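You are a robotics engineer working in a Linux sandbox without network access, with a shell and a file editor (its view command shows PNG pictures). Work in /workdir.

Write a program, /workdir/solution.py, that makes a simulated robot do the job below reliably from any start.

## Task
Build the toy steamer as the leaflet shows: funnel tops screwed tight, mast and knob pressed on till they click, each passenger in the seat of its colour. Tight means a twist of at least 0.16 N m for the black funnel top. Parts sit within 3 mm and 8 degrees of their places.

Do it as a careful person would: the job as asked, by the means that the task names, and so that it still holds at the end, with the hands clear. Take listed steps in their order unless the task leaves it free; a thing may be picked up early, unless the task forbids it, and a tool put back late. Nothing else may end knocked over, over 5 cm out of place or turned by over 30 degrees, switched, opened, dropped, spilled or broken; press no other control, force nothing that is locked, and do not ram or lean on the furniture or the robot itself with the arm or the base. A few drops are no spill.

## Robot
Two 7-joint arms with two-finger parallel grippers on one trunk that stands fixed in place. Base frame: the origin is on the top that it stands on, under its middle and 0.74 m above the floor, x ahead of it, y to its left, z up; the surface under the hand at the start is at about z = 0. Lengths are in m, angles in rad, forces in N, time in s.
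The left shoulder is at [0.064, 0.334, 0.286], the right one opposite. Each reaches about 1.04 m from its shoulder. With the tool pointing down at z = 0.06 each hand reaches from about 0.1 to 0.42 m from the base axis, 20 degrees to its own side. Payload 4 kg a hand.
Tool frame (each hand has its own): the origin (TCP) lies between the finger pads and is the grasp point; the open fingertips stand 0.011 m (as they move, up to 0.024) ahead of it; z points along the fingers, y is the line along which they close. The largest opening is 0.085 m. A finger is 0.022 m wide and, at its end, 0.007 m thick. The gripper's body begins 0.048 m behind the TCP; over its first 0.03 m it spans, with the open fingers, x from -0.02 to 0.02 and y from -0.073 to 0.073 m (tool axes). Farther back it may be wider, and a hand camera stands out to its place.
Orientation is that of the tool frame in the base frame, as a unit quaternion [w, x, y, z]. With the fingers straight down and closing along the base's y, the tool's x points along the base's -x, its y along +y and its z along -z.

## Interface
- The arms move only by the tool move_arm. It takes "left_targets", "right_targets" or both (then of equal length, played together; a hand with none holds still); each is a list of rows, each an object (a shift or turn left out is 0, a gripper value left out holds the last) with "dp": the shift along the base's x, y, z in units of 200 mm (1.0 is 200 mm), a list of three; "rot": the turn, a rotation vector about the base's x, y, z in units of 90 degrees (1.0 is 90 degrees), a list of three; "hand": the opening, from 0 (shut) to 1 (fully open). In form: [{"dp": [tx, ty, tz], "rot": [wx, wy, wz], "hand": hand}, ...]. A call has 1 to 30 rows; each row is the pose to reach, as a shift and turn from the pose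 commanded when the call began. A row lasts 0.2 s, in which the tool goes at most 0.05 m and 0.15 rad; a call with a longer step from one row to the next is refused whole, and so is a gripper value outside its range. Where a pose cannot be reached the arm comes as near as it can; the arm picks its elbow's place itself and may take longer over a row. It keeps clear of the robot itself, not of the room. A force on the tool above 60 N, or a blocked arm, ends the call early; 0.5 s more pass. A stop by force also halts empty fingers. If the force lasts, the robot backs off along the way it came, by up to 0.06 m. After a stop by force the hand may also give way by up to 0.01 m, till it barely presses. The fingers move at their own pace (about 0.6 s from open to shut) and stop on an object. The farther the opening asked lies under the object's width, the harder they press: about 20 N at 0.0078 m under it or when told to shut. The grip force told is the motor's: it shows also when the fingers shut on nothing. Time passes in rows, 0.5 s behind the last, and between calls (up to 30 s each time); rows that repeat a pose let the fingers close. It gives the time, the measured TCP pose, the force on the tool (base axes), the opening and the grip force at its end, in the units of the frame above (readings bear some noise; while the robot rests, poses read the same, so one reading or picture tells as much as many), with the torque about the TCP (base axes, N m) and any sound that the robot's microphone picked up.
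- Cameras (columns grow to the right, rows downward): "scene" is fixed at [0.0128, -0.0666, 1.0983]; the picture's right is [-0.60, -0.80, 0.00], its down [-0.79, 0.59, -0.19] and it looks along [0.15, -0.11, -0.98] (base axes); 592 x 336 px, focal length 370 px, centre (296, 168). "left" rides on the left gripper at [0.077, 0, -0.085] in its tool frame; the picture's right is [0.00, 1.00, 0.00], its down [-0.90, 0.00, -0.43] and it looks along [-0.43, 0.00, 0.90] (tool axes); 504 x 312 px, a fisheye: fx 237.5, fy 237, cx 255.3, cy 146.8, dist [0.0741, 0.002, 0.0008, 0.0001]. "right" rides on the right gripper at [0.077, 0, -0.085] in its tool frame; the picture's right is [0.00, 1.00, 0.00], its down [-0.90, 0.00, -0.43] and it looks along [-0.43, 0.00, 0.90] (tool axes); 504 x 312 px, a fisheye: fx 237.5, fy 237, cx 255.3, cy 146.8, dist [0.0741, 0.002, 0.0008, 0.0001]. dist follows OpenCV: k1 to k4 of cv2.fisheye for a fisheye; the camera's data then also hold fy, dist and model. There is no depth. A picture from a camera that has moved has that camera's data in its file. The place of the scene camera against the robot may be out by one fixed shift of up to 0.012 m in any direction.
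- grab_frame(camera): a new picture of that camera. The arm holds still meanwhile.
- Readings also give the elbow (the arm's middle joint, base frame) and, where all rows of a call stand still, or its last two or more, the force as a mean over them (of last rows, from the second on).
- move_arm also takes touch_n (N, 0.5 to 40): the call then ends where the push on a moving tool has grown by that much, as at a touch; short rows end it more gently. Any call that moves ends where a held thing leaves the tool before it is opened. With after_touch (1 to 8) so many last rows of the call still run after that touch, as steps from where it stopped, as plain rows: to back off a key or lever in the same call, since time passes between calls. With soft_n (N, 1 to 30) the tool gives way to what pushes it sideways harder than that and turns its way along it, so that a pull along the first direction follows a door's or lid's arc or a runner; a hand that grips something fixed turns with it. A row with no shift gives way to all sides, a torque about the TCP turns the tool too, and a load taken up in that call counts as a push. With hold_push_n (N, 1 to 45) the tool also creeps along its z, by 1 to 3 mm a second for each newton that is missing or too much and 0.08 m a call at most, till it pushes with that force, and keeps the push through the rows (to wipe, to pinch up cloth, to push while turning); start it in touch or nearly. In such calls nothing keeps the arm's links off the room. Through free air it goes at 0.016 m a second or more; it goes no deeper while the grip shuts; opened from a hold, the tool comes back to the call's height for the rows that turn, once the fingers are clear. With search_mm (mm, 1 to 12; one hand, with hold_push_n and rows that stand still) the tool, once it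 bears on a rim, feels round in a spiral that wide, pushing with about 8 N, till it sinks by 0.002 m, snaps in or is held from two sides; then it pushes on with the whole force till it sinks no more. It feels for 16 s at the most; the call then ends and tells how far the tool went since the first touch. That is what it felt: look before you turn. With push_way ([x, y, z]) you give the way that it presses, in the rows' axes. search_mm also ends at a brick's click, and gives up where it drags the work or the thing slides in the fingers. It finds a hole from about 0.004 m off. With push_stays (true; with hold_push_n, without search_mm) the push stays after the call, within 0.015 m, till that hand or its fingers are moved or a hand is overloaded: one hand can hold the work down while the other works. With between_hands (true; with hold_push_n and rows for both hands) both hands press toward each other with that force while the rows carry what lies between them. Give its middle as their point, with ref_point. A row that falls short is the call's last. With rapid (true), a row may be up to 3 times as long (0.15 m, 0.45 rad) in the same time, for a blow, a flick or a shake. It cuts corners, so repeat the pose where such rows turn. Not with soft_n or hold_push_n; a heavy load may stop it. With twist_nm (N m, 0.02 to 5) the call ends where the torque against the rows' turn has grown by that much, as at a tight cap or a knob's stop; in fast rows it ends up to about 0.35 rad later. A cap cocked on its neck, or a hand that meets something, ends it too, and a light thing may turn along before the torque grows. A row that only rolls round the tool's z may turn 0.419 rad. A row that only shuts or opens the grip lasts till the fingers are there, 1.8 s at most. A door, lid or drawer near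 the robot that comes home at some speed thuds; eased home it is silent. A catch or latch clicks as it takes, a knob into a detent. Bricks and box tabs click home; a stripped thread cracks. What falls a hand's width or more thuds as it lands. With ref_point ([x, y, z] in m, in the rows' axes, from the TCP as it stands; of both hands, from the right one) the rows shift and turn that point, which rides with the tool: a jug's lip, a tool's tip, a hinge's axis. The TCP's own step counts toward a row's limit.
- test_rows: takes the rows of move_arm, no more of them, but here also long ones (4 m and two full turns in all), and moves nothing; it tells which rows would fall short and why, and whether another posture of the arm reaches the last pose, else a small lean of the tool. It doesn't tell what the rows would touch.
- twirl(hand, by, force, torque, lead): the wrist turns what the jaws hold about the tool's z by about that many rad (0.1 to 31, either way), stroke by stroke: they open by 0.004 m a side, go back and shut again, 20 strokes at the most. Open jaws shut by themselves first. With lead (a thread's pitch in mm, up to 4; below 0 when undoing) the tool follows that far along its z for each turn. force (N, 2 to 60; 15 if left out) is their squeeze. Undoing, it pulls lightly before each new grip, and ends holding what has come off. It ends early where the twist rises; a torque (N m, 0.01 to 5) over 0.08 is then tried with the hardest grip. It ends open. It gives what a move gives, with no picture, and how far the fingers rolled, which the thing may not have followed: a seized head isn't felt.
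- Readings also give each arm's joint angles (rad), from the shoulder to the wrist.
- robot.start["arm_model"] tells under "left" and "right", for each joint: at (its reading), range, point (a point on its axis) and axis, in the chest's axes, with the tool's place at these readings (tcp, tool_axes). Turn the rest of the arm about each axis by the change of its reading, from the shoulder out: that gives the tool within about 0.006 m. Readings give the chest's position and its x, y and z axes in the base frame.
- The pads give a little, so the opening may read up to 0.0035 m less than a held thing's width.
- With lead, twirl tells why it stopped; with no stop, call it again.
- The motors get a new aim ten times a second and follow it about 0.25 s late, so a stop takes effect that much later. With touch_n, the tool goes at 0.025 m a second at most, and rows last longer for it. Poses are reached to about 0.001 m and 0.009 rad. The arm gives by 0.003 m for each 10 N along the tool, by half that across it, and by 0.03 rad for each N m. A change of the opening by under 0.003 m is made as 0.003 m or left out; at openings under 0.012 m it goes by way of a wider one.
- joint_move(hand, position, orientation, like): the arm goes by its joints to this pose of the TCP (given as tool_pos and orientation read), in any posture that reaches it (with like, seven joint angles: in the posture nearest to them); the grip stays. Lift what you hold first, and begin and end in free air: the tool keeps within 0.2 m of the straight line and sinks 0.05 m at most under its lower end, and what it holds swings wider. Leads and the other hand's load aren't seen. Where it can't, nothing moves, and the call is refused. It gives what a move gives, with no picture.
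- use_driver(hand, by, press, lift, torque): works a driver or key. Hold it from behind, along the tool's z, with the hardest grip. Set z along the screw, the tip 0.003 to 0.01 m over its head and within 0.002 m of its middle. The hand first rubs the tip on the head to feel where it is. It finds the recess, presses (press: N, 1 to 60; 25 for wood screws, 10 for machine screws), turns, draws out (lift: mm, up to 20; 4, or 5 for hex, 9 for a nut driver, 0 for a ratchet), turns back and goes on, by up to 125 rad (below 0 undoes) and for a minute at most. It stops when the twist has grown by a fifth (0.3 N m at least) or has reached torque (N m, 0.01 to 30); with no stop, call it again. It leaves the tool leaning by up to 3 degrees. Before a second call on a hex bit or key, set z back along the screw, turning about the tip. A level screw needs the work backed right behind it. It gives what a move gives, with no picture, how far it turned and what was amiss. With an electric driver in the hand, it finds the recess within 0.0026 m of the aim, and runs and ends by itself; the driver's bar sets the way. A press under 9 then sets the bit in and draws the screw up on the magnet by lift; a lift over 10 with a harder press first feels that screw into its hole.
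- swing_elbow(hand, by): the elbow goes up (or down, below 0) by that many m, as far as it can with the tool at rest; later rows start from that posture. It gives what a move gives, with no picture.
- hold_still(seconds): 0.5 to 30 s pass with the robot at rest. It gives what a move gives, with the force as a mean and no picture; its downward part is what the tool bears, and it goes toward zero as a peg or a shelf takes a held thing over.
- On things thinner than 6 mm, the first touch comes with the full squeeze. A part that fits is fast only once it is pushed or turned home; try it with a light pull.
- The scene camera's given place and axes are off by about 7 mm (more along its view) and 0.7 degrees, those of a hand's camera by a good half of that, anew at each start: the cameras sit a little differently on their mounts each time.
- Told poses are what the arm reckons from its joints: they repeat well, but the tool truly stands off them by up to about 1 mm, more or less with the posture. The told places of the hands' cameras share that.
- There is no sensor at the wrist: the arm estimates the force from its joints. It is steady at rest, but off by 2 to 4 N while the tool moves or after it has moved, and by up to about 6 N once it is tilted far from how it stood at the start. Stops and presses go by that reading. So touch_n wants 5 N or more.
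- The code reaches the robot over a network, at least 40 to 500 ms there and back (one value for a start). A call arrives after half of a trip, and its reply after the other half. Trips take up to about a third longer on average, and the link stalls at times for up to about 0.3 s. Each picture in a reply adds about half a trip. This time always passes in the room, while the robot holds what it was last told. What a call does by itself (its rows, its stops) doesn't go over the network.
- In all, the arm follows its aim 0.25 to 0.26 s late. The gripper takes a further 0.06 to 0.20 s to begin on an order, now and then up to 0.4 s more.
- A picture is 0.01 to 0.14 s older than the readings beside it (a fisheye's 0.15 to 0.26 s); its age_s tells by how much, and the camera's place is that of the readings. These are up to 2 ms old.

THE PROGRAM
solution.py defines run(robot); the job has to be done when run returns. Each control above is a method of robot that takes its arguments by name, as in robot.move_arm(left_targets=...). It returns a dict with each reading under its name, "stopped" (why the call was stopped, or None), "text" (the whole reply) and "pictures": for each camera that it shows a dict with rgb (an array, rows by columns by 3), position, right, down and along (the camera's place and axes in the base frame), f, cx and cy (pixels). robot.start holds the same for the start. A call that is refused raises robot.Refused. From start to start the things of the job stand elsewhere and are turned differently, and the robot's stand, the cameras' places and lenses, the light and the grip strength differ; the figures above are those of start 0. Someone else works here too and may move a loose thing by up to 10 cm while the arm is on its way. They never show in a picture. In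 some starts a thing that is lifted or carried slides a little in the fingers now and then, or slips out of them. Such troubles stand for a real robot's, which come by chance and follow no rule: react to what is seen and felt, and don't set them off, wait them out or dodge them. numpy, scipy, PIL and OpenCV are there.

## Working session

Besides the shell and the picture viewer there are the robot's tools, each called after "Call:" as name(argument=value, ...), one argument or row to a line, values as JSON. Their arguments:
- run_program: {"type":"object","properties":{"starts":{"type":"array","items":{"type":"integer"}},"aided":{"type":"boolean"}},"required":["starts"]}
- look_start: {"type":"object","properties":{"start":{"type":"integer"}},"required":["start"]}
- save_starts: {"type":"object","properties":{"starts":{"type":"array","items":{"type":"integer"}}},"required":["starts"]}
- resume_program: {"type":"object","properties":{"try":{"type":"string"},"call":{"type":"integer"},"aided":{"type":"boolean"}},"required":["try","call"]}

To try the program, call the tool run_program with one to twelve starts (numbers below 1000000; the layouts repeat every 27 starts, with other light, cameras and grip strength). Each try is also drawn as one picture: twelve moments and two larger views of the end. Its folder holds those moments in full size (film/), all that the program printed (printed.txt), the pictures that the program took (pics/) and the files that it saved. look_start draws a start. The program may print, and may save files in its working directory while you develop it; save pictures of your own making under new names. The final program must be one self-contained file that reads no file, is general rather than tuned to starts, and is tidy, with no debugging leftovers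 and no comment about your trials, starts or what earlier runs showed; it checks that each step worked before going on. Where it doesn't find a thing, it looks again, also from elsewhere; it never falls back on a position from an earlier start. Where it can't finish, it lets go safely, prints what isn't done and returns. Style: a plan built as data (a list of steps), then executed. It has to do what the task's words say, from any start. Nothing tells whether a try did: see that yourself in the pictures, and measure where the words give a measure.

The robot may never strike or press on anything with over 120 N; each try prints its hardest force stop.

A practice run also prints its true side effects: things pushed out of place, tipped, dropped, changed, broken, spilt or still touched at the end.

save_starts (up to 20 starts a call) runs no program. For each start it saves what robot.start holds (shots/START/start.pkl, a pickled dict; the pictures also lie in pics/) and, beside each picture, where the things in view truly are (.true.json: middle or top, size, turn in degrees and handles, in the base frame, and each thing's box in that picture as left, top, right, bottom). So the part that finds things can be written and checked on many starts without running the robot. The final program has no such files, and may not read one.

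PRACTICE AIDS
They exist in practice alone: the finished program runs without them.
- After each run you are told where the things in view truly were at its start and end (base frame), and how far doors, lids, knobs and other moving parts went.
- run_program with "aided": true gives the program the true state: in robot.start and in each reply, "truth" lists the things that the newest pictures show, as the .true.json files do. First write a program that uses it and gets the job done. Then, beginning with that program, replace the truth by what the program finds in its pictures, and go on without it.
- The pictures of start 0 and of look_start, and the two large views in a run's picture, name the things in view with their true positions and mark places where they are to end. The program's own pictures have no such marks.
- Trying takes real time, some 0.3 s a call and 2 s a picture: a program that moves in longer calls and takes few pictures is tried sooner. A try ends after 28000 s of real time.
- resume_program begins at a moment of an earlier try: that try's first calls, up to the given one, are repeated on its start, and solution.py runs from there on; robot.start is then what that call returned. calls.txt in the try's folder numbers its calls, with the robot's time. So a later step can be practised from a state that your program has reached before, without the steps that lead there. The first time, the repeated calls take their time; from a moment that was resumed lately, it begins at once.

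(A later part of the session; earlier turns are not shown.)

```bash
cd /workdir && cat src/d_arm.py src/e_scene.py src/f_grips.py
```

```text
# ---------------------------------------------------------------- arms

UPPER_ARM, FOREARM, HAND_LENGTH = 0.4208, 0.3143, 0.3095
JOINT_LIMITS = np.array([2.9, 2.1, 2.9, 2.51, 2.9, 1.95, 2.9])
MOST_ROWS = 30


class Trouble(Exception):
    """An attempt did not go as planned."""


class Lost(Trouble):
    """A part went missing near a place."""

    def __init__(self, message, place):
        super().__init__(message)
        self.place = place


def pointing(yaw, lean=0.0):
    """The tool pointing down with its camera toward yaw, and leaning over to the camera's side by lean."""
    return turn(z=yaw) @ turn(y=lean) @ turn(x=np.pi)


def viewpoint(target, distance, yaw, lean):
    """The tool's pose at which its camera sees the target from that far, a little above the picture's middle."""
    camera = pointing(yaw, lean) @ CAMERA_MOUNT
    ray = camera[:3, :3] @ [0, -np.sin(8 * DEG), np.cos(8 * DEG)]
    return shift(*(target - distance * ray - camera[:3, 3])) @ pointing(yaw, lean)


class Arm:
    """One arm. It takes and gives poses as its own camera sees them, which is a little off its readings."""

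    def __init__(self, robot, side):
        self.robot, self.side = robot, side
        model = robot.start["arm_model"][side]
        self.shoulder = np.array(robot.start["chest position"]) + [*model["point"][0][:2], 0]
        self.senses = np.where(np.arange(7) % 2, 1, np.sign(model["axis"][0][2]))
        self.correction = np.eye(4)
        self.bias = np.zeros(3)
        self.held = None
        self.clicked = False
        self.note(robot.start)
        self.aim = self.measured

    def note(self, reply):
        w, x, y, z = reply[f"{self.side}_orientation"]
        self.measured = shift(*reply[f"{self.side}_tool_pos"])
        self.measured[:3, :3] = Rotation.from_quat([x, y, z, w]).as_matrix()
        self.opening = reply[f"{self.side}_grip_width"]
        self.joints = np.array(reply[f"{self.side}_joint angles"])
        self.clicked |= any(sound in str(reply.get("heard")) for sound in ("snap", "click"))
        return reply

    def check_grip(self):
        if self.held and self.opening < self.held.shape.width - 6 * MM:
            name, self.held = self.held.shape.name, None
            raise Lost(f"the {name} slipped out of the fingers", self.tool[:3, 3])

    @property
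    def cloud(self):
        """Points all over the hand and what it holds, in the tool frame."""
        hand = hand_shape(self.opening).cloud
        return np.vstack([hand, moved(self.held.pose, self.held.shape.cloud)]) if self.held else hand

    @property
    def rest(self):
        """Where the hand waits, out of the other arm's way."""
        side = np.sign(self.shoulder[1])
        return shift(self.shoulder[0] + 0.23, self.shoulder[1] + 0.27 * side, 0.3) @ pointing(50 * DEG * side)

    @property
    def tool(self):
        return shift(*self.bias) @ self.aim

    def posture(self, tool):
        """The joint angles that put the tool there with the elbow up, or None."""
        wrist = tool[:3, 3] - HAND_LENGTH * tool[:3, 2] - self.shoulder
        span = norm(wrist)
        if not 0.2 < span < UPPER_ARM + FOREARM - 0.015 or norm(wrist[:2]) < 0.12:
            return None
        swing = np.arctan2(wrist[1], wrist[0])
        bend = np.arccos((span ** 2 - UPPER_ARM ** 2 - FOREARM ** 2) / (2 * UPPER_ARM * FOREARM))
        tilt = np.arccos(wrist[2] / span) - np.arcsin(FOREARM * np.sin(bend) / span)
        hand = (inverse(turn(z=swing) @ turn(y=tilt + bend)) @ tool)[:3, :3]
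        joints = np.array([swing, tilt, 0, bend, -np.arctan2(hand[1, 2], hand[0, 2]), np.arccos(hand[2, 2]),
                           wrapped(np.pi - np.arctan2(hand[2, 1], -hand[2, 0]))])
        return joints * self.senses if (np.abs(joints) < JOINT_LIMITS).all() and joints[5] > 0.1 else None

    def tool_at(self, joints):
        q = joints * self.senses
        return (shift(*self.shoulder) @ turn(z=q[0]) @ turn(y=q[1]) @ shift(z=UPPER_ARM) @ turn(z=-q[2])
                @ turn(y=q[3]) @ shift(z=FOREARM) @ turn(z=-q[4]) @ turn(y=q[5]) @ shift(z=HAND_LENGTH)
                @ turn(z=np.pi - q[6]))

    def play(self, ways, spins, opening=None, **options):
        """Plays rows of shifts and turns from the present aim, and keeps track of where the aim ends up."""
        rows = [{"dp": (way / 0.2).tolist(), "rot": (spin / (np.pi / 2)).tolist()} for way, spin in zip(ways, spins)]
        if opening is not None:
            rows[0]["hand"] = float(np.clip(opening / MAX_OPENING, 0, 1))
        reply = self.note(self.robot.move_arm(**{f"{self.side}_targets": rows}, **options))
        start, goal = self.aim, nudged(self.aim, np.r_[ways[-1], spins[-1]])
        if reply["stopped"] and not spins[-1].any():
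            line = unit(ways[-1])
            goal = shift(*line * (line @ (self.measured - start)[:3, 3])) @ start
        return reply, self.arrive(goal, 4 * MM)

    def arrive(self, goal, tolerance):
        """Takes the goal as the aim if the tool is there, else the place where it comes to rest; tells which."""
        arrived = norm((self.measured - goal)[:3, 3]) < tolerance and norm(rotation_between(goal, self.measured)) < 0.03
        if not arrived:
            self.note(self.robot.hold_still(seconds=1.0))
        self.aim = goal if arrived else self.measured
        self.check_grip()
        return arrived

    def move(self, target, step=0.04, opening=None):
        """Goes to a pose in a straight line through free air."""
        way, spin = (target - self.tool)[:3, 3], rotation_between(self.tool, target)
        count = int(max(1, np.ceil(norm(way) / step), np.ceil(norm(spin) / 0.13)))
        if count >= MOST_ROWS:
            self.move(nudged(self.tool, np.r_[way, spin] / 2), step, opening)
            return self.move(target, step, opening)
        shares = np.r_[np.arange(1, count + 1) / count, 1][:, None]
        reply, arrived = self.play(shares * way, shares * spin, opening)
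        if reply["stopped"] or not arrived:
            raise Trouble(f"the {self.side} arm did not get there ({reply['stopped'] or 'out of reach'})")

    def rise(self, height, step=0.012):
        self.move(raised(self.tool, height), step)

    def lower(self, depth, force, step=4 * MM):
        """Goes straight down by that much, or till it touches something with that force; tells how far it got."""
        start = self.tool[2, 3]
        count = min(MOST_ROWS, max(1, int(np.ceil(depth / step))))
        self.play(np.outer(np.arange(1, count + 1) / count, -depth * UP), np.zeros((count, 3)), touch_n=force)
        return start - self.tool[2, 3]

    def feel_down(self, force):
        """Feels round on a rim for the way in."""
        still = [{"dp": [0, 0, 0]}] * 3
        self.note(self.robot.move_arm(**{f"{self.side}_targets": still}, hold_push_n=force, search_mm=3, push_way=[0, 0, -1]))
        self.aim = self.measured
        self.check_grip()

    def twirl(self, angle, torque, lead):
        """Screws in what lies between the jaws; tells whether the twist rose to the torque. The jaws end open."""
        reply = self.note(self.robot.twirl(hand=self.side, by=angle, force=20, torque=torque, lead=lead / MM))
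        self.aim, self.held = self.measured, None
        dbg("twirl", reply["stopped"], reply.get("fingers rolled"), reply.get("strokes"), self.tool[:3, 3] * 1000, reply[f"{self.side}_wrist_torque"])  #DBG
        return "twist" in str(reply["stopped"])

    def swing(self, target, joints, splits=2):
        """Goes to a pose by the joints and ends near these angles; a way too wide for one go is split."""
        goal = shift(*-self.bias) @ target
        x, y, z, w = Rotation.from_matrix(goal[:3, :3]).as_quat().tolist()
        try:
            reply = self.note(self.robot.joint_move(hand=self.side, position=goal[:3, 3].tolist(),
                                                    orientation=[w, x, y, z], like=joints.tolist()))
        except self.robot.Refused as refusal:
            if not splits:
                raise Trouble(f"the {self.side} arm refused to go there ({refusal})")
            halfway = (self.joints + joints) / 2
            self.swing(self.tool_at(halfway), halfway, splits - 1)
            return self.swing(target, joints, splits - 1)
        if not self.arrive(goal, 6 * MM) or reply["stopped"]:
            raise Trouble(f"the {self.side} arm did not get there ({reply['stopped']})")

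    def set_opening(self, opening):
        self.play(np.zeros((1, 3)), np.zeros((1, 3)), opening)

    def release(self):
        width, self.held = self.held.shape.width, None
        self.set_opening(width + 8 * MM)

    def look(self, settle=True):
        if settle:
            self.note(self.robot.hold_still(seconds=0.5))
            self.check_grip()
        picture = self.robot.grab_frame(camera=self.side)["pictures"][self.side]
        view = View(picture, self.opening, self.correction, self.held)
        self.bias = (view.tool - self.measured)[:3, 3]
        return view


# ---------------------------------------------------------------- what stands on the table

ROOM = 12 * MM
STRAY_REACH = 0.13


class Obstacles:
    """Things with all the space under them, so that what is clear of them can also rise straight up."""

    def __init__(self, things):
        self.planes, boxes = [], []
        for thing in things:
            for solid in (solid for solid in thing.shape.solids if not solid.flat):
                normals, corners = solid.normals @ thing.pose[:3, :3].T, moved(thing.pose, solid.corners)
                planes = np.c_[normals, -solid.offsets - normals @ thing.position][normals[:, 2] > -0.05]
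                self.planes.append(planes * (1 + 4 * planes[:, 2:3] ** 8))
                boxes.append([corners.min(0) - ROOM, corners.max(0) + ROOM])
        self.low, self.high = np.array(boxes).swapaxes(0, 1)

    def room(self, points):
        """How much room the points have, up to ROOM. A gap above a level face counts five times."""
        points = points[points[:, 2].argsort()]
        least = min(ROOM, 5 * points[0, 2])
        about = (self.low[:, :2] < points[:, :2].max(0)).all(1) & (self.high > points.min(0)).all(1)
        for body in np.flatnonzero(about):
            near = points[:points[:, 2].searchsorted(self.high[body, 2])]
            near = near[((near[:, :2] > self.low[body, :2]) & (near[:, :2] < self.high[body, :2])).all(1)]
            if len(near):
                least = min(least, (near @ self.planes[body][:, :3].T + self.planes[body][:, 3]).max(1).min())
        return least


def around(point, reach):
    return point[0] - reach, point[0] + reach, point[1] - reach, point[1] + reach


def rests(shape):
    """The ways in which a part can rest on a level floor, with its middle over the origin."""
    ways = [np.eye(4), turn(y=np.pi / 2)] + [turn(x=np.pi / 2)] * bool(shape.period) + [turn(y=np.pi)] * (not shape.reversible)
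    return [shift(*-moved(way, shape.middle)[:2], -moved(way, shape.corners)[:, 2].min()) @ way for way in ways]


def overlap(one, other):
    """Whether two things claim the same space."""
    if norm(one.middle - other.middle) > sum(thing.shape.radius + thing.shape.height / 2 for thing in (one, other)):
        return False
    return any(solid.holds(moved(inverse(outer.pose) @ inner.pose, inner.shape.cloud), -3 * MM).any()
               for outer, inner in permutations((one, other)) for solid in outer.shape.solids)


class Scene:
    """What is known of the things on the table. Mounted parts are kept in the hull's frame."""

    def __init__(self, shoulders, parts):
        self.fixtures = [Thing(POLE, np.eye(4))] + [Thing(SHOULDER, shift(*shoulder[:2])) for shoulder in shoulders]
        self.parts = parts
        self.hull = None
        self.trays, self.loose, self.mounted = [], [], []

    @property
    def things(self):
        aboard = [Thing(part.shape, self.hull.pose @ part.pose) for part in self.mounted]
        return self.fixtures + ([self.hull] if self.hull else []) + aboard + self.loose

    @property
    def missing(self):
        missing = list(self.parts)
        for thing in self.loose + self.mounted:
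            missing.remove(thing.shape)
        return missing

    def obstacles(self, without=None):
        trays = [Thing(TRAY_BODY, tray.pose) for tray in self.trays]
        return Obstacles([thing for thing in self.things + trays if thing is not without])

    def sight(self, view, shape, itself=None, in_hand=False):
        return Sight(view, shape, [thing for thing in self.things if thing is not itself], in_hand)

    def floor(self, point):
        in_tray = any(TRAY_BODY.solids[0].holds(moved(inverse(tray.pose), [*point[:2], MM])) for tray in self.trays)
        return TRAY_FLOOR * MM if in_tray else 0.0

    def settled(self, thing, view):
        """The thing's pose, moved along the line of sight till it rests on the table or in its tray."""
        ray = thing.middle - view.camera[:3, 3]
        drop = self.floor(thing.middle) - moved(thing.pose, thing.shape.corners)[:, 2].min()
        return shift(*ray * drop / ray[2]) @ thing.pose

    def find_trays(self, view, area):
        for match in search(self.sight(view, TRAY), headings(TRAY, np.eye(4)), area, 2)[::-1]:
            if match.score > 1.1:
                self.trays = [tray for tray in self.trays if norm(tray.position - match.thing.position) > 0.2]
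                self.trays.append(match.thing)

    def find_leaflet(self, view):
        x, y, _ = self.hull.position
        facing_the_robot = [turn(z=yaw) for yaw in np.arange(-12, 13, 3) * DEG]
        found = search(Sight(view, LEAFLET), facing_the_robot, (x + 0.12, x + 0.5, y - 0.25, y + 0.25))
        self.fixtures += [match.thing for match in found[:1]]
        return bool(found)

    def candidates(self, views, shape, attitudes, view, area, itself=None):
        """Places in the area where the view suggests the shape, judged by all the views."""
        sights = [self.sight(other, shape, itself) for other in views]
        attitudes = [raised(attitude, TRAY_FLOOR * MM) for attitude in attitudes]
        for match in search(self.sight(view, shape, itself), attitudes, area, self.parts.count(shape) + 1):
            pose = self.settled(match.thing, view)
            yield fit(sights, pose, resting(shape, pose, lift=8 * MM if shape.radius > 0.05 else 0), (4, 3, 2, 1.5, 1.5))

    def fits_in(self, match, itself=None):
        clear = not any(overlap(match.thing, other) for other in self.things if other is not itself)
        return match.good and match.score > 1.0 and clear

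    def recognise(self, views, areas, rests=lambda shape: [np.eye(4)]):
        """Takes in those of the missing parts that show in the views, each of which covers an area."""
        known = len(self.loose)
        found = [match for shape in dict.fromkeys(self.missing) for view, area in zip(views, areas)
                 for rest in rests(shape) for match in self.candidates(views, shape, headings(shape, rest), view, area)]
        for match in sorted(found, key=lambda match: -match.score):
            thing = match.thing
            if thing.shape in self.missing and self.fits_in(match):
                match = judge([self.sight(view, thing.shape) for view in views], thing.pose)
                dbg("seen", thing.shape.name, thing.position * 1000, thing.pose[2, 2], match, self.fits_in(match))  #DBG
                if self.fits_in(match):
                    self.loose.append(thing)
        if self.missing and len(self.loose) > known:
            self.recognise(views, areas, rests)

    def follow(self, view, thing):
        """Corrects a loose thing's pose by a view, also where it has been moved; tells whether it shows."""
        shape, sight = thing.shape, self.sight(view, thing.shape, thing)
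        match = track(sight, thing.pose)
        if not (match.good and match.score > 1.1):
            rest = raised(placed(thing.pose, 0), -moved(placed(thing.pose, 0), shape.corners)[:, 2].min())
            found = self.candidates([view], shape, headings(shape, rest), view, around(thing.position, STRAY_REACH), thing)
            match = max([match, *(other for other in found if self.fits_in(other, thing))], key=lambda one: one.score)
            dbg("follow", shape.name, (match.thing.position - thing.position) * 1000, match)  #DBG
        if match.good:
            thing.pose = match.thing.pose
        return match.good

    def follow_others(self, view, target):
        """Brings the loose things around a target up to date, as far as the view shows them."""
        for thing in self.loose:
            near = thing is not target and norm((thing.position - target.position)[:2]) < 1.5 * STRAY_REACH
            if near and self.sight(view, thing.shape, thing).contour(thing.pose)[-1] > 0.7:
                self.follow(view, thing)

    def follow_hull(self, view, play=None):
        """Corrects the hull's pose by a view, by about that play if that will do; tells whether it shows."""
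        sight, pose = self.sight(view, HULL, self.hull), self.hull.pose
        match = fit([sight], pose, resting(HULL, pose, play), (5, 3, 2, 1.5, 1.5)) if play else None
        if not (match and match.good and match.on_edges > 0.65):
            match = max(filter(None, [match, track(sight, pose)]), key=lambda one: one.score)
        dbg("hull", (match.thing.position - self.hull.position) * 1000, (heading(match.thing.pose) - heading(pose)) / DEG, match)  #DBG
        if match.good:
            self.hull.pose = match.thing.pose
        return match.good

    def free_poses(self, shape, attitude, near):
        """Poses on the bare table at which a part would rest with room around it, the nearest first."""
        obstacles, sides = self.obstacles(), [thing.position[1] for thing in [self.hull, *self.trays]]
        cloud = moved(raised(attitude, 3 * MM), shape.cloud)
        spots = product(np.arange(0.12, 0.48, 0.02), np.arange(min(sides) - 0.08, max(sides) + 0.08, 0.02))
        for spot in sorted(spots, key=lambda spot: norm(spot - near[:2])):
            if all(obstacles.room(cloud + [*spot, 0] + aside) >= ROOM for aside in square(0.012, 0.012)):
                yield shift(*spot) @ attitude


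# ---------------------------------------------------------------- choosing grips

LEANS = np.array([0, 5, -5, 10, -10, 20, -20, 30, -30, 40, -40, 50, -50]) * DEG
FINGER_GAPS = (12 * MM, 5 * MM)
RELEASE_GAP = 4 * MM


@dataclass
class Grip:
    """How an arm takes a thing, which may count as spun about its axis, and where that hold lets it put it."""
    arm: Arm
    spin: np.ndarray
    hold: np.ndarray
    opening: float
    goal: np.ndarray
    cost: float


def hold_on(shape, lean, level):
    """The tool's pose in the frame of an upright part that it holds across its width, the fingertips at a level."""
    contact = level + PAD_DEPTH * np.cos(lean) + PAD_HALF_WIDTH * abs(np.sin(lean))
    return shift(z=contact) @ pointing(0, lean) @ shift(z=PAD_DEPTH - fingertip(shape.width))


def tilting_holds(shape):
    """Slanting holds across a part's width, by which it can be given a quarter turn."""
    return [shift(x=aside * MM, z=shape.height / 2 + up * MM) @ pointing(0, lean * DEG) @ shift(z=PAD_DEPTH - fingertip(shape.width))
            for lean, aside, up in product((45, -45, 135, -135), (0, 6, -6), (0, 6, -6))]


def symmetries(shape):
    return [turn(z=angle) for angle in np.arange(0, 2 * np.pi - 0.01, shape.period or 15 * DEG)]


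def strain(arm, tool, opening, obstacles, shunned=(), least_room=2.5 * MM):
    """How awkward and how cramped a pose of the tool is; inf where the arm can't go there and straight up."""
    postures = [arm.posture(raised(tool, height)) for height in (0, 0.5 * (0.26 - tool[2, 3]), 0.26 - tool[2, 3])]
    if any(posture is None for posture in postures):
        return np.inf
    room = obstacles.room(moved(tool, hand_shape(opening).cloud))
    if room < least_room:
        return np.inf
    near_limits = (ramp(np.abs(postures), JOINT_LIMITS - 0.15, JOINT_LIMITS) ** 2).sum(1).max()
    failed = sum(norm(rotation_between(tool, old)) < 25 * DEG and norm((tool - old)[:3, 3]) < 0.05 for old in shunned)
    return (6 * (1 - room / ROOM) ** 2 + (np.arccos(np.clip(-tool[2, 2], -1, 1)) / (30 * DEG)) ** 2
            + 0.05 * postures[0][6] ** 2 + np.ptp(postures, axis=0)[4] ** 2 + near_limits + failed)


def blocked(tool, point, obstacles):
    """Whether something stands between the hand's camera and a point."""
    return obstacles.room(np.linspace(point, moved(tool, CAMERA_MOUNT[:3, 3]), 30)) < 5 * MM


def best_grip(arm, thing, holds, goals, hover, scene, shunned):
    """The easiest of these holds by which the arm can take the thing and put it at one of the goals, or None.

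    The camera should see the thing while it hovers over the goal.
    """
    shape, before, after = thing.shape, scene.obstacles(), scene.obstacles(without=thing)
    spins, best = symmetries(shape), None
    for hold in holds:
        takes = [(strain(arm, thing.pose @ spin @ hold, opening, before, shunned), spin, opening)
                 for spin in spins for opening in (min(MAX_OPENING, shape.width + 2 * gap) for gap in FINGER_GAPS)]
        if min(cost for cost, _, _ in takes) >= (best.cost if best else np.inf):
            continue
        puts = [(strain(arm, goal @ hold, shape.width + 2 * RELEASE_GAP, after, shunned)
                 + 2 * blocked(raised(goal @ hold, hover), goal[:3, 3] + (shape.height + hover) * UP, after), goal)
                for goal in (goal @ spin for goal in goals for spin in spins)]
        for (take, spin, opening), (put, goal) in product(takes, puts):
            turned_round = shape.period and goal[:3, 0] @ (thing.pose @ spin)[:3, 0] < -0.5
            cost = take + put + 4 * turned_round
            if cost < (best.cost if best else np.inf):
                best = Grip(arm, spin, hold, opening, goal, cost)
    return best
```

```bash
cd /workdir && cat src/g_builder.py src/h_plan.py
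```

```text
# ---------------------------------------------------------------- the work

LOOKOUTS = [np.array([x, y, 0]) for x in (0.35, 0.1) for y in (0, -0.28, 0.25, -0.55)]
CALIBRATION_VIEWS = [(0.40, 0, -20), (0.29, -90, -10), (0.29, 180, 10), (0.29, 0, 25), (0.29, 90, -10), (0.24, 0, 0)]
ABOVE_ALL_PARTS = 0.17
HOVER = 5 * MM
SEAT_TOLERANCE = 2.5 * MM
TOUCH = 6
THREAD_PITCH, THREAD_LENGTH = 3 * MM, 8.2 * MM
TIGHT = 0.3
CLICK_TRAVEL = 2.5 * MM


class Builder:
    """Finds the parts and mounts them, with one arm at work and the other at rest."""

    def __init__(self, robot, parts):
        self.arms = [Arm(robot, side) for side in ("left", "right")]
        self.scene = Scene([arm.shoulder for arm in self.arms], parts)
        self.seats = None
        self.shunned = []
        self.taken_from = None

    # ---- moving

    def nearest_arms(self, point):
        middle = self.scene.hull.position[1] if self.scene.hull else -np.inf
        return self.arms if point[1] > middle else self.arms[::-1]

    def cross(self, arm, target):
        """Takes the hand to a pose: straight up, across as low as is safe, and straight down."""
        obstacles, cloud = self.scene.obstacles(), arm.cloud

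        def clear(first, last):
            if first is None or last is None:
                return False
            count = 2 + int(np.abs(last - first) @ [0.5, 0.5, 0.3, 0.3, 0.2, 0.3, 0.1] / 0.02)
            return all(obstacles.room(moved(raised(arm.tool_at(joints), -0.02), cloud)) > 0.6 * ROOM
                       for joints in np.linspace(first, last, count))

        lowest = min(arm.tool[2, 3], target[2, 3])
        for height in np.arange(max(lowest, ABOVE_ALL_PARTS if self.scene.missing and not arm.held else 0), 0.42, 0.02):
            start, goal = (raised(pose, max(0, height - pose[2, 3])) for pose in (arm.tool, target))
            lifted = start[2, 3] > arm.tool[2, 3] + MM
            if lifted and clear(arm.posture(start), arm.posture(goal)):
                arm.move(start, 0.025)
            if start[2, 3] < arm.tool[2, 3] + MM and clear(arm.joints, arm.posture(goal)):
                dbg("cross", arm.side, height, goal[:3, 3])  #DBG
                arm.swing(goal, arm.posture(goal))
                if goal[2, 3] > target[2, 3] + MM:
                    arm.move(target, 0.025)
                return
        raise Trouble(f"the {arm.side} arm has no free way there")

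    def park(self, arm):
        if norm((arm.tool - arm.rest)[:3, 3]) > 0.01:
            self.cross(arm, arm.rest)

    def other(self, arm):
        return self.arms[arm is self.arms[0]]

    def travel(self, arm, target):
        self.park(self.other(arm))
        self.cross(arm, target)

    # ---- looking

    def watch(self, arm, target, distance, yaw, lean=-10 * DEG):
        """A view of the target, from as near to that side and lean as the arm can get."""
        if not arm.held and arm.opening < MAX_OPENING - 5 * MM:
            self.withdraw(arm)
            arm.set_opening(MAX_OPENING)
        obstacles = self.scene.obstacles()
        changes = product(np.arange(-180, 180, 20) * DEG, np.arange(-20, 51, 10) * DEG)
        for aside, over in sorted(changes, key=lambda change: abs(change[0]) + 2 * abs(change[1])):
            tool = viewpoint(target, distance, yaw + aside, lean + over)
            if (tool[2, 3] > ABOVE_ALL_PARTS and arm.posture(tool) is not None
                    and obstacles.room(moved(raised(tool, -0.02), arm.cloud)) >= ROOM):
                self.travel(arm, tool)
                return arm.look()
        raise Trouble(f"the {arm.side} arm cannot look there")

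    def withdraw(self, arm):
        if arm.tool[2, 3] < ABOVE_ALL_PARTS + 0.05:
            arm.rise(ABOVE_ALL_PARTS + 0.05 - arm.tool[2, 3], 0.02)

    def find_hull(self, arm):
        known = [self.scene.hull.position] if self.scene.hull else []
        for spot, yaw in product(known + LOOKOUTS[:3], (0, 90 * DEG)):
            view = self.watch(arm, spot, 0.4, yaw)
            for match in search(Sight(view, HULL), headings(HULL, np.eye(4)), around(spot, 0.25))[:1]:
                self.scene.hull = match.thing
                return
        raise Trouble("the hull is nowhere to be seen")

    def calibrate(self, arm):
        """Learns how the arm's camera sits, from views of the bare hull; gives those views."""
        centre = self.scene.hull.position + DECK_LEVEL * MM * UP
        views = [self.watch(arm, centre, distance, yaw * DEG, lean * DEG) for distance, yaw, lean in CALIBRATION_VIEWS]
        correction, pose = calibrate(views, self.scene.hull.pose)
        for view in views:
            view.camera = view.told @ correction
        marks = [judge([Sight(view, HULL)], pose).on_edges for view in views]
        dbg("calibrated", arm.side, correction[:3, 3] * 1000, rotation_between(np.eye(4), correction) * 1000, pose[:2, 3] * 1000, heading(pose) / DEG, np.array(marks))  #DBG
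        if min(marks) < 0.6:
            raise Trouble("the views of the hull disagree")
        arm.correction, self.scene.hull.pose = correction, pose
        return views

    def views_of(self, spot):
        """Two views of a spot from different sides."""
        arm = self.nearest_arms(spot)[0]
        views = [self.watch(arm, spot, 0.36, 0), self.watch(arm, spot, 0.32, -60 * DEG * np.sign(arm.shoulder[1]))]
        self.scene.find_trays(views[0], around(spot, 0.15))
        return views

    def survey(self):
        """Finds the hull, the leaflet, the trays and the parts, and calibrates both cameras."""
        scene = self.scene
        self.find_hull(self.arms[0])
        views, areas = [], []
        for arm in self.arms:
            of_hull = self.calibrate(arm)
            if not any(thing.shape is LEAFLET for thing in scene.fixtures):
                any(scene.find_leaflet(view) for view in of_hull)
            if len(scene.trays) < 2:
                scene.find_trays(of_hull[0], around(scene.hull.position, 0.45))
            for spot in [tray.position for tray in scene.trays if self.nearest_arms(tray.position)[0] is arm]:
                views += self.views_of(spot)
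                areas += [around(spot, 0.2)] * 2
        self.seats = seat_colours(of_hull, scene.hull.pose)
        dbg("survey", self.seats, [t.position * 1000 for t in scene.trays + scene.fixtures[3:]])  #DBG
        scene.recognise(views, areas)
        self.hunt(scene.hull.position)

    def hunt(self, near):
        """Looks for the missing parts, first around a point and then all over the table."""
        scene = self.scene
        twins = [thing.position for thing in scene.loose if thing.shape in scene.missing]
        for spot in [near * [1, 1, 0]] + sorted(LOOKOUTS, key=lambda spot: norm(spot - [*twins, near][0])):
            if not scene.missing:
                return
            dbg("hunt", spot, [shape.name for shape in scene.missing])  #DBG
            scene.recognise(self.views_of(spot), [around(spot, 0.22)] * 2, rests)

    # ---- taking and mounting

    def upright_holds(self, thing, leans):
        level = max(thing.shape.grip_level, self.scene.floor(thing.position) + 2 * MM - thing.position[2])
        return [hold_on(thing.shape, lean, level) for lean in leans]

    def choose_grip(self, thing, holds, goals, hover=HOVER):
        for arm in self.nearest_arms(thing.position):
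            grip = best_grip(arm, thing, holds, goals, hover, self.scene, self.shunned)
            if grip:
                for pose in (thing.pose @ grip.spin, grip.goal):  #DBG
                    t = pose @ grip.hold; dbg("grip", arm.side, t[:3, 3] * 1000, "yaw", heading(t) / DEG, "lean", np.arcsin(-t[2, 0]) / DEG, "open", grip.opening * 1000, "cost", grip.cost)  #DBG
                return grip
        return None

    def take(self, thing, grip):
        """Picks a thing up, after two looks at it on the way down."""
        arm, scene, shape = grip.arm, self.scene, thing.shape
        top = moved(thing.pose, shape.corners)[:, 2].max()
        tips = moved(thing.pose @ grip.spin @ grip.hold, hand_shape(grip.opening).corners)[:, 2].min()
        low = top - tips + 15 * MM

        def tool(height):
            return raised(thing.pose @ grip.spin @ grip.hold, height)

        self.travel(arm, tool(low + 0.07))
        arm.set_opening(grip.opening)
        for height in (low + 0.07, low):
            view, expected = arm.look(), thing.middle
            if not scene.follow(view, thing):
                scene.loose.remove(thing)
                raise Lost(f"the {shape.name} was not where it had been", expected)
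            dbg("look", shape.name, (thing.middle - expected) * 1000, judge([scene.sight(view, shape, thing)], thing.pose))  #DBG
            scene.follow_others(view, thing)
            if norm(thing.middle - expected) > 10 * MM or np.isinf(strain(arm, tool(0), grip.opening, scene.obstacles(), (), MM)):
                raise Trouble(f"the {shape.name} or a thing beside it has been moved")
            arm.move(tool(height), 0.02)
            if height > low:
                arm.move(tool(low), 0.02)
        if arm.lower(low, TOUCH + 2) < low - 2 * MM:
            self.shunned.append(tool(0))
            raise Trouble(f"the fingers met something on their way to the {shape.name}")
        arm.set_opening(0)
        dbg("shut", arm.opening * 1000, (arm.measured - arm.aim)[:3, 3] * 1000)  #DBG
        if abs(arm.opening - shape.width) > 3.5 * MM:
            arm.set_opening(grip.opening)
            raise Trouble(f"the fingers did not close on the {shape.name}")
        scene.loose.remove(thing)
        arm.held, self.taken_from = Thing(shape, inverse(grip.hold)), thing.pose @ grip.spin
        self.check_hold(arm, arm.look(settle=False), lifted=False)
        arm.rise(0.03, 0.01)

    def check_hold(self, arm, view, lifted=True):
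        """Corrects by a view how the part sits between the fingers."""
        pose = fit_in_hand(self.scene.sight(view, arm.held.shape, in_hand=True), arm.held, lifted)
        if pose is not None:
            arm.held.pose = pose
        elif lifted:
            raise Trouble(f"the {arm.held.shape.name} sits badly in the fingers")

    def line_up(self, arm, seat, height, play=None):
        """Looks at the hull and at the part in the hand, and brings the part to that height over its seat."""
        scene, view = self.scene, arm.look()
        if not scene.follow_hull(view, play):
            self.withdraw(arm)
            self.find_hull(self.other(arm))
            raise Trouble("the hull has been moved")
        self.check_hold(arm, view)
        tool = scene.hull.pose @ seat @ inverse(arm.held.pose)
        if np.isinf(strain(arm, tool, arm.opening, scene.obstacles(), (), MM)):
            raise Trouble(f"the {arm.held.shape.name} cannot be mounted as it is held")
        dbg("line up", (raised(tool, height) - arm.tool)[:3, 3] * 1000, rotation_between(arm.tool, tool) / DEG, (arm.measured - arm.aim)[:3, 3] * 1000)  #DBG
        arm.move(raised(tool, height), 0.01)

    def insert(self, arm, seat, entry, short):
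        """Lowers the part onto the peg that ends entry above its seat, till it is that short of the seat."""
        def gap():
            return (arm.tool @ arm.held.pose)[2, 3] - seat[2, 3]

        self.travel(arm, raised(self.scene.hull.pose @ seat @ inverse(arm.held.pose), entry + 0.05))
        self.line_up(arm, seat, entry + 0.05)
        arm.lower(0.05 - HOVER, TOUCH)
        height = entry + HOVER
        for attempt in range(5):
            self.line_up(arm, seat, height, 0.4 * MM)
            arm.lower(gap() - short + SEAT_TOLERANCE, TOUCH)
            dbg("lowered", gap() * 1000, (arm.measured - arm.aim)[:3, 3] * 1000)  #DBG
            if attempt > 1 and gap() > max(short + SEAT_TOLERANCE, entry - 3 * MM):
                arm.feel_down(TOUCH + 2)
                dbg("felt", gap() * 1000)  #DBG
            if gap() < short + SEAT_TOLERANCE:
                return
            arm.rise(HOVER)
            height = gap()
        arm.rise(max(HOVER, entry + 0.02 - gap()))
        raise Trouble(f"the {arm.held.shape.name} did not go on")

    def screw_tight(self, arm, part):
        """Runs the top down its thread and tightens it."""
        hold = inverse(arm.held.pose)
        tight = arm.twirl(2 * np.pi * THREAD_LENGTH / THREAD_PITCH - 3, TIGHT, THREAD_PITCH)
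        for _ in range(3):
            arm.rise((part.pose @ hold)[2, 3] + 2 * MM - arm.tool[2, 3])
            before, tight = tight, arm.twirl(2 * np.pi, TIGHT, THREAD_PITCH)
            if before and tight:
                break

    def press(self, arm, part, force):
        """Presses on a mounted part with the fingertips, which straddle a post if one runs through it."""
        top = part.position[2] + part.shape.height
        opening = 14 * MM if part.shape.reversible else 0
        arm.set_opening(opening)
        position = [*(self.scene.hull.pose @ part.pose)[:2, 3], top + fingertip(opening) + 0.015]
        arm.move(placed(arm.tool, position), 0.02)
        arm.lower(0.015 + force * 0.4 * MM, force, MM)
        arm.rise(0.03)

    def standing(self, part, view):
        """How far above its seat a mounted part shows, or None if it does not show there."""
        scene = self.scene
        scene.follow_hull(view, 0.4 * MM)
        sight, seat = scene.sight(view, part.shape), scene.hull.pose @ part.pose
        pose, _ = sight.slide(seat, np.outer(np.arange(-2, 20), MM * UP))
        match = fit([sight], pose, resting(part.shape, pose, 0.1 * MM, 5 * MM))
        dbg("standing", (match.thing.pose - seat)[:3, 3] * 1000, match)  #DBG
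        return (match.thing.pose - seat)[2, 3] if match.good else None

    def mount(self, step):
        """Does one step of the plan and checks it."""
        scene, shape = self.scene, step.part
        if not any(thing.shape is shape for thing in scene.loose):
            self.hunt(scene.hull.position)
        choices = [thing for thing in scene.loose if thing.shape is shape]
        if not choices:
            raise Trouble(f"the {shape.name} is nowhere to be seen")
        thing = min(choices, key=lambda thing: norm(thing.position - scene.hull.position))
        place = shift(*np.array([*step.place, step.level]) * MM)
        entry, leans = (step.entry - step.level) * MM, LEANS[:1] if step.finish == "screw" else LEANS
        for _ in range(4):
            grip = thing.pose[2, 2] > 0.9 and self.choose_grip(thing, self.upright_holds(thing, leans),
                                                               [scene.hull.pose @ place], entry + HOVER)
            if grip:
                break
            thing = self.rearrange(thing)
        else:
            raise Trouble(f"there is no way to take the {shape.name} to its place")
        arm, part = grip.arm, Thing(shape, inverse(scene.hull.pose) @ grip.goal)
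        self.take(thing, grip)
        arm.clicked = False
        self.insert(arm, part.pose, entry, {"screw": THREAD_LENGTH, "click": CLICK_TRAVEL}.get(step.finish, 0))
        if step.finish == "screw":
            self.screw_tight(arm, part)
        else:
            if step.finish == "click" and not arm.clicked:
                arm.lower(10 * MM, 25, MM)
                dbg("pushed", arm.clicked)  #DBG
            arm.release()
        arm.rise(shape.height - shape.grip_level + 0.025)
        self.confirm(arm, part, step.finish)
        scene.mounted.append(part)

    def confirm(self, arm, part, finish):
        """Makes sure that a part just let go sits on its seat, and has clicked if it should."""
        scene, name = self.scene, part.shape.name
        for force in (20, 35, 40):
            if finish == "click" and not arm.clicked:
                self.press(arm, part, force)
                dbg("pressed", arm.clicked)  #DBG
        height = self.standing(part, arm.look())
        if height is not None and height > SEAT_TOLERANCE and not finish:
            self.press(arm, part, 12)
            height = self.standing(part, arm.look())
        for aside in (60, -120):
            if height is None or height > SEAT_TOLERANCE:
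                place = moved(scene.hull.pose @ part.pose, part.shape.middle)
                height = self.standing(part, self.watch(arm, place, 0.22, heading(arm.tool) + aside * DEG))
        if height is None:
            self.hunt(scene.hull.position)
            if part.shape not in scene.missing:
                raise Trouble(f"the {name} did not stay on")
        elif height > SEAT_TOLERANCE:
            scene.loose.append(Thing(part.shape, raised(scene.hull.pose @ part.pose, height)))
            raise Trouble(f"the {name} stands too high")

    def rearrange(self, thing):
        """Puts a thing where both arms reach it, and a quarter turn nearer to upright if it is not; gives it there."""
        shape = thing.shape
        between_arms = np.array([0.42, self.scene.hull.position[1] / 2, 0])
        rest = rests(shape)[1 if thing.pose[2, 2] < -0.5 else 0]
        holds = self.upright_holds(thing, LEANS) if thing.pose[2, 2] > 0.9 else tilting_holds(shape)
        for pose in islice(self.scene.free_poses(shape, rest, between_arms), 0, 60, 20):
            goals = [pose @ turn(z=heading(self.scene.hull.pose))] if rest[2, 2] > 0.9 else [placed(spun, pose[:3, 3] - rest[:3, 3] + spun[:3, 3]) for spun in headings(shape, rest)]
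            grip = self.choose_grip(thing, holds, goals)
            if grip:
                self.take(thing, grip)
                return self.set_down(grip.arm, grip.goal @ grip.hold)
        raise Trouble(f"there is no room to take the {shape.name}")

    def recover(self, trouble):
        """Leaves both hands empty and clear of the table, and looks for a part that got lost."""
        for arm in self.arms:
            if arm.held:
                self.withdraw(arm)
                self.put_down(arm)
            self.withdraw(arm)
        if isinstance(trouble, Lost):
            self.hunt(trouble.place)

    def put_down(self, arm):
        """Puts the part in the hand back where it was taken from, or else on the nearest free spot."""
        scene, shape, obstacles = self.scene, arm.held.shape, self.scene.obstacles()
        upright = turn(z=heading(self.taken_from))
        for pose in chain([self.taken_from], scene.free_poses(shape, upright, arm.tool[:3, 3])):
            tools = [pose @ spin @ inverse(arm.held.pose) for spin in ([np.eye(4)] if shape.period else symmetries(shape))]
            strains = [strain(arm, tool, shape.width + 2 * RELEASE_GAP, obstacles, (), MM) for tool in tools]
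            if np.isfinite(min(strains)):
                return self.set_down(arm, tools[np.argmin(strains)])
        raise Trouble(f"there is no free spot for the {shape.name}")

    def set_down(self, arm, tool):
        self.travel(arm, raised(tool, 0.04))
        arm.lower(0.04 + 3 * MM, TOUCH)
        thing = Thing(arm.held.shape, tool @ arm.held.pose)
        arm.release()
        self.scene.loose.append(thing)
        arm.rise(thing.shape.height + 0.02)
        return thing


# ---------------------------------------------------------------- the plan

ATTEMPTS = 8


@dataclass
class Step:
    """Mount a part at a place on the hull (mm toward the bow and to port), with its foot at a level (mm).

    It goes onto a peg or into a seat that ends at the entry level, and may be screwed tight or pressed till it clicks.
    """
    part: Shape
    place: tuple
    level: float
    entry: float
    finish: str = ""


def leaflet_plan(seats):
    midships, mast = (-18, 0), (125, 0)
    return [*(Step(BOAT, (-18, side), DECK_LEVEL, 47) for side in (44, -44)),
            Step(SALOON, midships, DECK_LEVEL, 138),
            Step(DECK, midships, 70, 138),
            Step(CABIN, (-104, 0), DECK_LEVEL, 50),
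            Step(WHEELHOUSE, (68, 0), DECK_LEVEL, 50),
            *(Step(FUNNEL, post, 78, 138) for post in POSTS),
            *(Step(BAND, post, 112, 138) for post in POSTS),
            *(Step(TOP, post, 124, 138, "screw") for post in POSTS),
            Step(BUOY, (-150, 0), DECK_LEVEL, 62),
            Step(MAST, mast, DECK_LEVEL, 50, "click"),
            Step(BASKET, mast, 112, 157),
            Step(KNOB, mast, 149.7, 157, "click"),
            *(Step(PASSENGERS[colour], place, DECK_LEVEL, 47) for colour, place in seats.items())]


def persist(builder, work, *arguments):
    """Tries a piece of work a few times, with the hands emptied in between; tells whether it got done."""
    builder.shunned.clear()
    last = None
    for attempt in range(ATTEMPTS + 1):
        try:
            if last:
                builder.recover(last)
            if attempt < ATTEMPTS:
                work(*arguments)
                return True
        except Trouble as trouble:
            last = trouble
            print(f"Trouble: {trouble}.")
            dbg("TROUBLE", trouble)  #DBG
    return False


def run(robot):
    builder = Builder(robot, [step.part for step in leaflet_plan(SEATS)])
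    ready = persist(builder, builder.survey)
    plan = leaflet_plan(builder.seats or SEATS)
    while ready and plan:
        dbg("=====", plan[0].part.name, plan[0].place)  #DBG
        if not persist(builder, builder.mount, plan[0]):
            break
        plan.pop(0)
    for arm in builder.arms:
        persist(builder, builder.park, arm)
    print("Not mounted: " + ", ".join(step.part.name for step in plan) if plan else "The steamer is built.")
```

```bash
cd /workdir && cat devtail.py dv3.py ed.py slides.py ih.py t18.py; ls runs
```

```text
class _Recorder:
    def __init__(self, robot):
        self._robot, self.start, self.Refused = robot, robot.start, robot.Refused
        self.log = [("start", {}, robot.start)]

    def __getattr__(self, name):
        def call(**kwargs):
            try:
                reply = getattr(self._robot, name)(**kwargs)
            except self.Refused as refusal:
                self.log.append((name, kwargs, str(refusal)))
                dbg("REFUSED", name, str(refusal)[:300])
                raise
            self.log.append((name, kwargs, {**reply, "pictures": {k: {a: b for a, b in p.items() if a != "rgb"}
                                                                  for k, p in reply.get("pictures", {}).items()}}))
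            if reply.get("heard") or reply.get("stopped"):
                dbg("  >>", name, reply.get("heard"), str(reply.get("stopped"))[:110])
            return reply
        return call


_LINES = []


def dbg(*items):
    def text(x):
        if isinstance(x, Match):
            return f"[{x.shown:.2f} e{x.on_edges:.2f} c{x.in_colour:.2f}]"
        return f"{x:.2f}" if isinstance(x, (float, np.floating)) else str(x)
    _LINES.append(f"{len(REC.log) - 1:4d} " + " ".join(map(text, items)))


_plain_run = run


def run(robot):
    import pickle, time, traceback
    global REC
    REC = _Recorder(robot)
    np.set_printoptions(precision=2, suppress=True, linewidth=200)
    began = time.time(), time.process_time()
    try:
        _plain_run(REC)
    except Exception:
        traceback.print_exc(limit=-3, file=__import__("sys").stdout)
    finally:
        pickle.dump(REC.log, open("log.pkl", "wb"))
        open("dbg.txt", "w").write("\n".join(_LINES) + "\n")
        print(f"{len(REC.log)} calls, {time.time() - began[0]:.0f} s, cpu {time.process_time() - began[1]:.0f} s")


import builtins as _builtins
_SAID = []


def print(*items):
    text = " ".join(map(str, items))
    if text.startswith("Trouble"):
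        _SAID.append(text)
        if _SAID.count(text) > 1:
            return
    _builtins.print(text[:110])
import pickle,sys,time,glob,re
import numpy as np
exec(''.join(open(f).read() for f in sorted(glob.glob('/workdir/src/*.py'))))
from cam import mosaic,save
np.set_printoptions(precision=2,suppress=True,linewidth=190)
DBG=[]
def dbg(*a): DBG.append(a)
def ms(m): return f"[{m.shown:.2f} e{m.on_edges:.2f} c{m.in_colour:.2f}]"
class Run:
    def __init__(s,run):
        s.dir=f'/workdir/runs/{run}';s.log=pickle.load(open(s.dir+'/log.pkl','rb'));s.dbg=open(s.dir+'/dbg.txt').read().split('\n')
        fs=sorted(glob.glob(s.dir+'/pics/*.png'),key=lambda f:int(f.split('/')[-1].split('_')[0]));fs=[f for f in fs if not f.split('/')[-1].startswith('000_')]
        s.frames=[i for i,l in enumerate(s.log) if l[0]=='grab_frame'];s.files=dict(zip(s.frames,fs));s.corr={}
        for l in s.dbg:
            m=re.match(r' *\d+ calibrated (\w+) \[(.*?)\] \[(.*?)\]',l)
            if m: s.corr[m[1]]=shift(*np.array(m[2].split(),float)*MM)@turn(*np.array(m[3].split(),float)*MM)
    def rgb(s,i): return cv2.imread(s.files[i])[:,:,::-1].copy()
    def view(s,i,held=None):
        n,a,r=s.log[i];h=a['camera'];p=dict(r['pictures'][h]);p['rgb']=s.rgb(i);last=s.log[i-1][2]
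        v=View(p,last[h+'_grip_width'],s.corr.get(h,np.eye(4)),held);v.side=h;v.truth=r.get('truth');v.rep=last;return v
    def show(s,ids,nc=3,sc=1): mosaic([s.rgb(i) for i in ids],nc,'/workdir/v/a.png',sc,labels=ids)
def overlay(sight,pose,size=None,N=300):
    v=sight.view;P,px,n,c,_=sight.contour(pose)
    allp=v.project(moved(pose,sight.shape.corners));ctr=(allp.min(0)+allp.max(0))/2
    half=(allp.max(0)-allp.min(0)).max()/2+8 if size is None else size/2
    s=N/(2*half);M=np.array([[s,0,N/2-s*ctr[0]],[0,s,N/2-s*ctr[1]]])
    im=cv2.warpAffine(v.rgb,M,(N,N),flags=cv2.INTER_CUBIC).clip(0,255).astype(np.uint8)
    for p in px: cv2.circle(im,tuple(np.round((M@[*p,1])*8).astype(int).tolist()),8,(255,0,255),-1,cv2.LINE_AA,3)
    return im
NAMES={'orange lifeboat':BOAT,'white saloon block':SALOON,'blue upper deck':DECK,'tall wheelhouse':WHEELHOUSE,'low yellow cabin':CABIN,'red funnel':FUNNEL,'white funnel band':BAND,'green lookout basket':BASKET,**{c+' peg passenger':p for c,p in PASSENGERS.items()}}
def held_truth(v):
    for x in v.truth:
        if x['name'] in NAMES and norm(np.array(x['centre'])-v.tool[:3,3])<0.04 and x['tilt']<2:
            sh=NAMES[x['name']];return Thing(sh,shift(*(np.array(x['centre'])-sh.middle))@turn(z=x['yaw']*DEG))
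def sub(f,a,b):
    f='/workdir/src/'+f;s=open(f).read();assert s.count(a)==1,(f,a,s.count(a));open(f,'w').write(s.replace(a,b))
def between(f,a,b,new):
    f='/workdir/src/'+f;s=open(f).read();assert s.count(a)==1,(f,a,s.count(a));i=s.index(a);j=s.index(b,i) if b else len(s);open(f,'w').write(s[:i]+new+s[j:])
# usage: slides.py run...  : prints changes of the held part relative to the tool, and moves of loose things, from the truth
exec(open('dv3.py').read())
def tool(r,h):
    w,x,y,z=r[h+'_orientation'];T=shift(*r[h+'_tool_pos']);T[:3,:3]=Rotation.from_quat([x,y,z,w]).as_matrix();return T
for run in sys.argv[1:]:
    log=pickle.load(open(f'/workdir/runs/{run}/log.pkl','rb'));prev={};print('--',run)
    for i,(n,a,r) in enumerate(log):
        if not isinstance(r,dict) or 'left_tool_pos' not in r: continue
        for h in ('left','right'):
            T=tool(r,h);cur=None
            if r[h+'_gripper_force']>5 and r[h+'_grip_width']>0.008:
                c=[x for x in r.get('truth',[]) if norm(np.array(x['centre'])-T[:3,3])<0.05 and 'hull' not in x['name']]
                if c:
                    x=min(c,key=lambda x:norm(np.array(x['centre'])-T[:3,3]));cur=(x['name'],moved(inverse(T),x['centre'])*1000,x['tilt'])
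            p=prev.get(h)
            if p and cur and p[0]==cur[0] and (norm(p[1]-cur[1])>1.7 or abs(p[2]-cur[2])>1.5): print(i,n,h,cur[0],'slid',cur[1]-p[1],'tilt',p[2],cur[2],'lean',round(np.arcsin(-T[2,0])/DEG))
            if p and not cur and r[h+'_gripper_force']>5 or 'left the' in str(r.get('stopped')): print(i,n,h,'lost',p and p[0],T[:3,3]*1000,r[h+'_grip_width'],r.get('stopped'),r.get('heard'),[(x['centre'],x['tilt'],x['yaw']) for x in r.get('truth',[]) if p and x['name']==p[0]])
            prev[h]=cur
exec(open('dv3.py').read())
ALL={s.name:s for s in [BOAT,SALOON,DECK,CABIN,WHEELHOUSE,FUNNEL,BAND,TOP,BUOY,MAST,BASKET,KNOB,*PASSENGERS.values()]}
NAMES.update({'striped lifebuoy':BUOY,'black funnel top':TOP})
def episodes(run):
    R=Run(run);eps=[];lean=None;second=False
    for l in R.dbg:
        w=l.split()
        if len(w)<2: continue
        if w[1]=='grip':
            if not second: lean=float(w[w.index('lean')+1])
            second=not second
        elif w[1]=='look': name=l.split('look ')[1].split(' [')[0]
        elif w[1]=='gripped': eps.append([ALL[name],lean,[int(w[0])]])
        elif w[1]=='in' and eps and eps[-1][2][-1]!=int(w[0]): eps[-1][2].append(int(w[0]))
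    return R,[e for e in eps if abs(abs(e[1])-45)>1]
def truth_rel(v,sh):
    c=[x for x in v.truth or [] if NAMES.get(x['name']) is sh and norm(np.array(x['centre'])-v.tool[:3,3])<0.05]
    return (moved(inverse(v.tool),c[0]['centre'])*1000,c[0]['tilt']) if c else None
exec(open('ih.py').read())
rows={}
for run in sys.argv[1:]:
    R,eps=episodes(run)
    for sh,lean,ids in eps:
        held=Thing(sh,inverse(hold_on(sh,lean*DEG,sh.grip_level)))
        v=R.view(ids[0]);hull=[x for x in v.truth if 'hull' in x['name']]
        def sight(v):
            h=[x for x in v.truth if 'hull' in x['name']]
            return Sight(v,sh,[Thing(HULL,shift(*h[0]['centre'][:2])@turn(z=h[0]['yaw']*DEG))] if h else [],True)
        p=fit_in_hand(sight(v),held,False);t0=truth_rel(v,sh)
        if p is None: print(run,ids[0],sh.name,'ref bad',ms(DBG[-1][2]));continue
        held.pose=p
        for i in ids[1:3]:
            v=R.view(i);DBG.clear();p=fit_in_hand(sight(v),held,True);t=truth_rel(v,sh)
            a,b=DBG[0],DBG[1];tr=(held.pose[:3,:3].T@(t[0]-t0[0])) if t and t0 else np.full(3,np.nan)
            rows.setdefault(sh.name,[]).append([a[1][2],a[3].on_edges,b[1][0],b[1][2],b[2][1],b[3].score-a[3].score])
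            if abs(a[1][2])>1.5 or b[3].score-a[3].score>0.09 or p is None or norm(tr)>1.8: print(run,i,sh.name,lean,'H1',a[1],ms(a[3]),'H2',b[1],round(b[2][1],1),ms(b[3]),'truth',tr,t and t[1])
for k,r in rows.items(): r=np.array(r);print(k,len(r),'med',np.median(r,0),'mad',np.median(abs(r-np.median(r,0)),0)*1.5)
002_start1
004_start0
005_start25
006_start25
007_start25
008_start25
009_start25
010_start25
011_start25
012_start1
012_start11
012_start14
012_start17
012_start20
012_start3
012_start5
012_start8
013_start25
013_start3
014_start25
015_start1
015_start14
015_start20
015_start25
015_start3
015_start8
016_start1
016_start25
016_start3
016_start8
```

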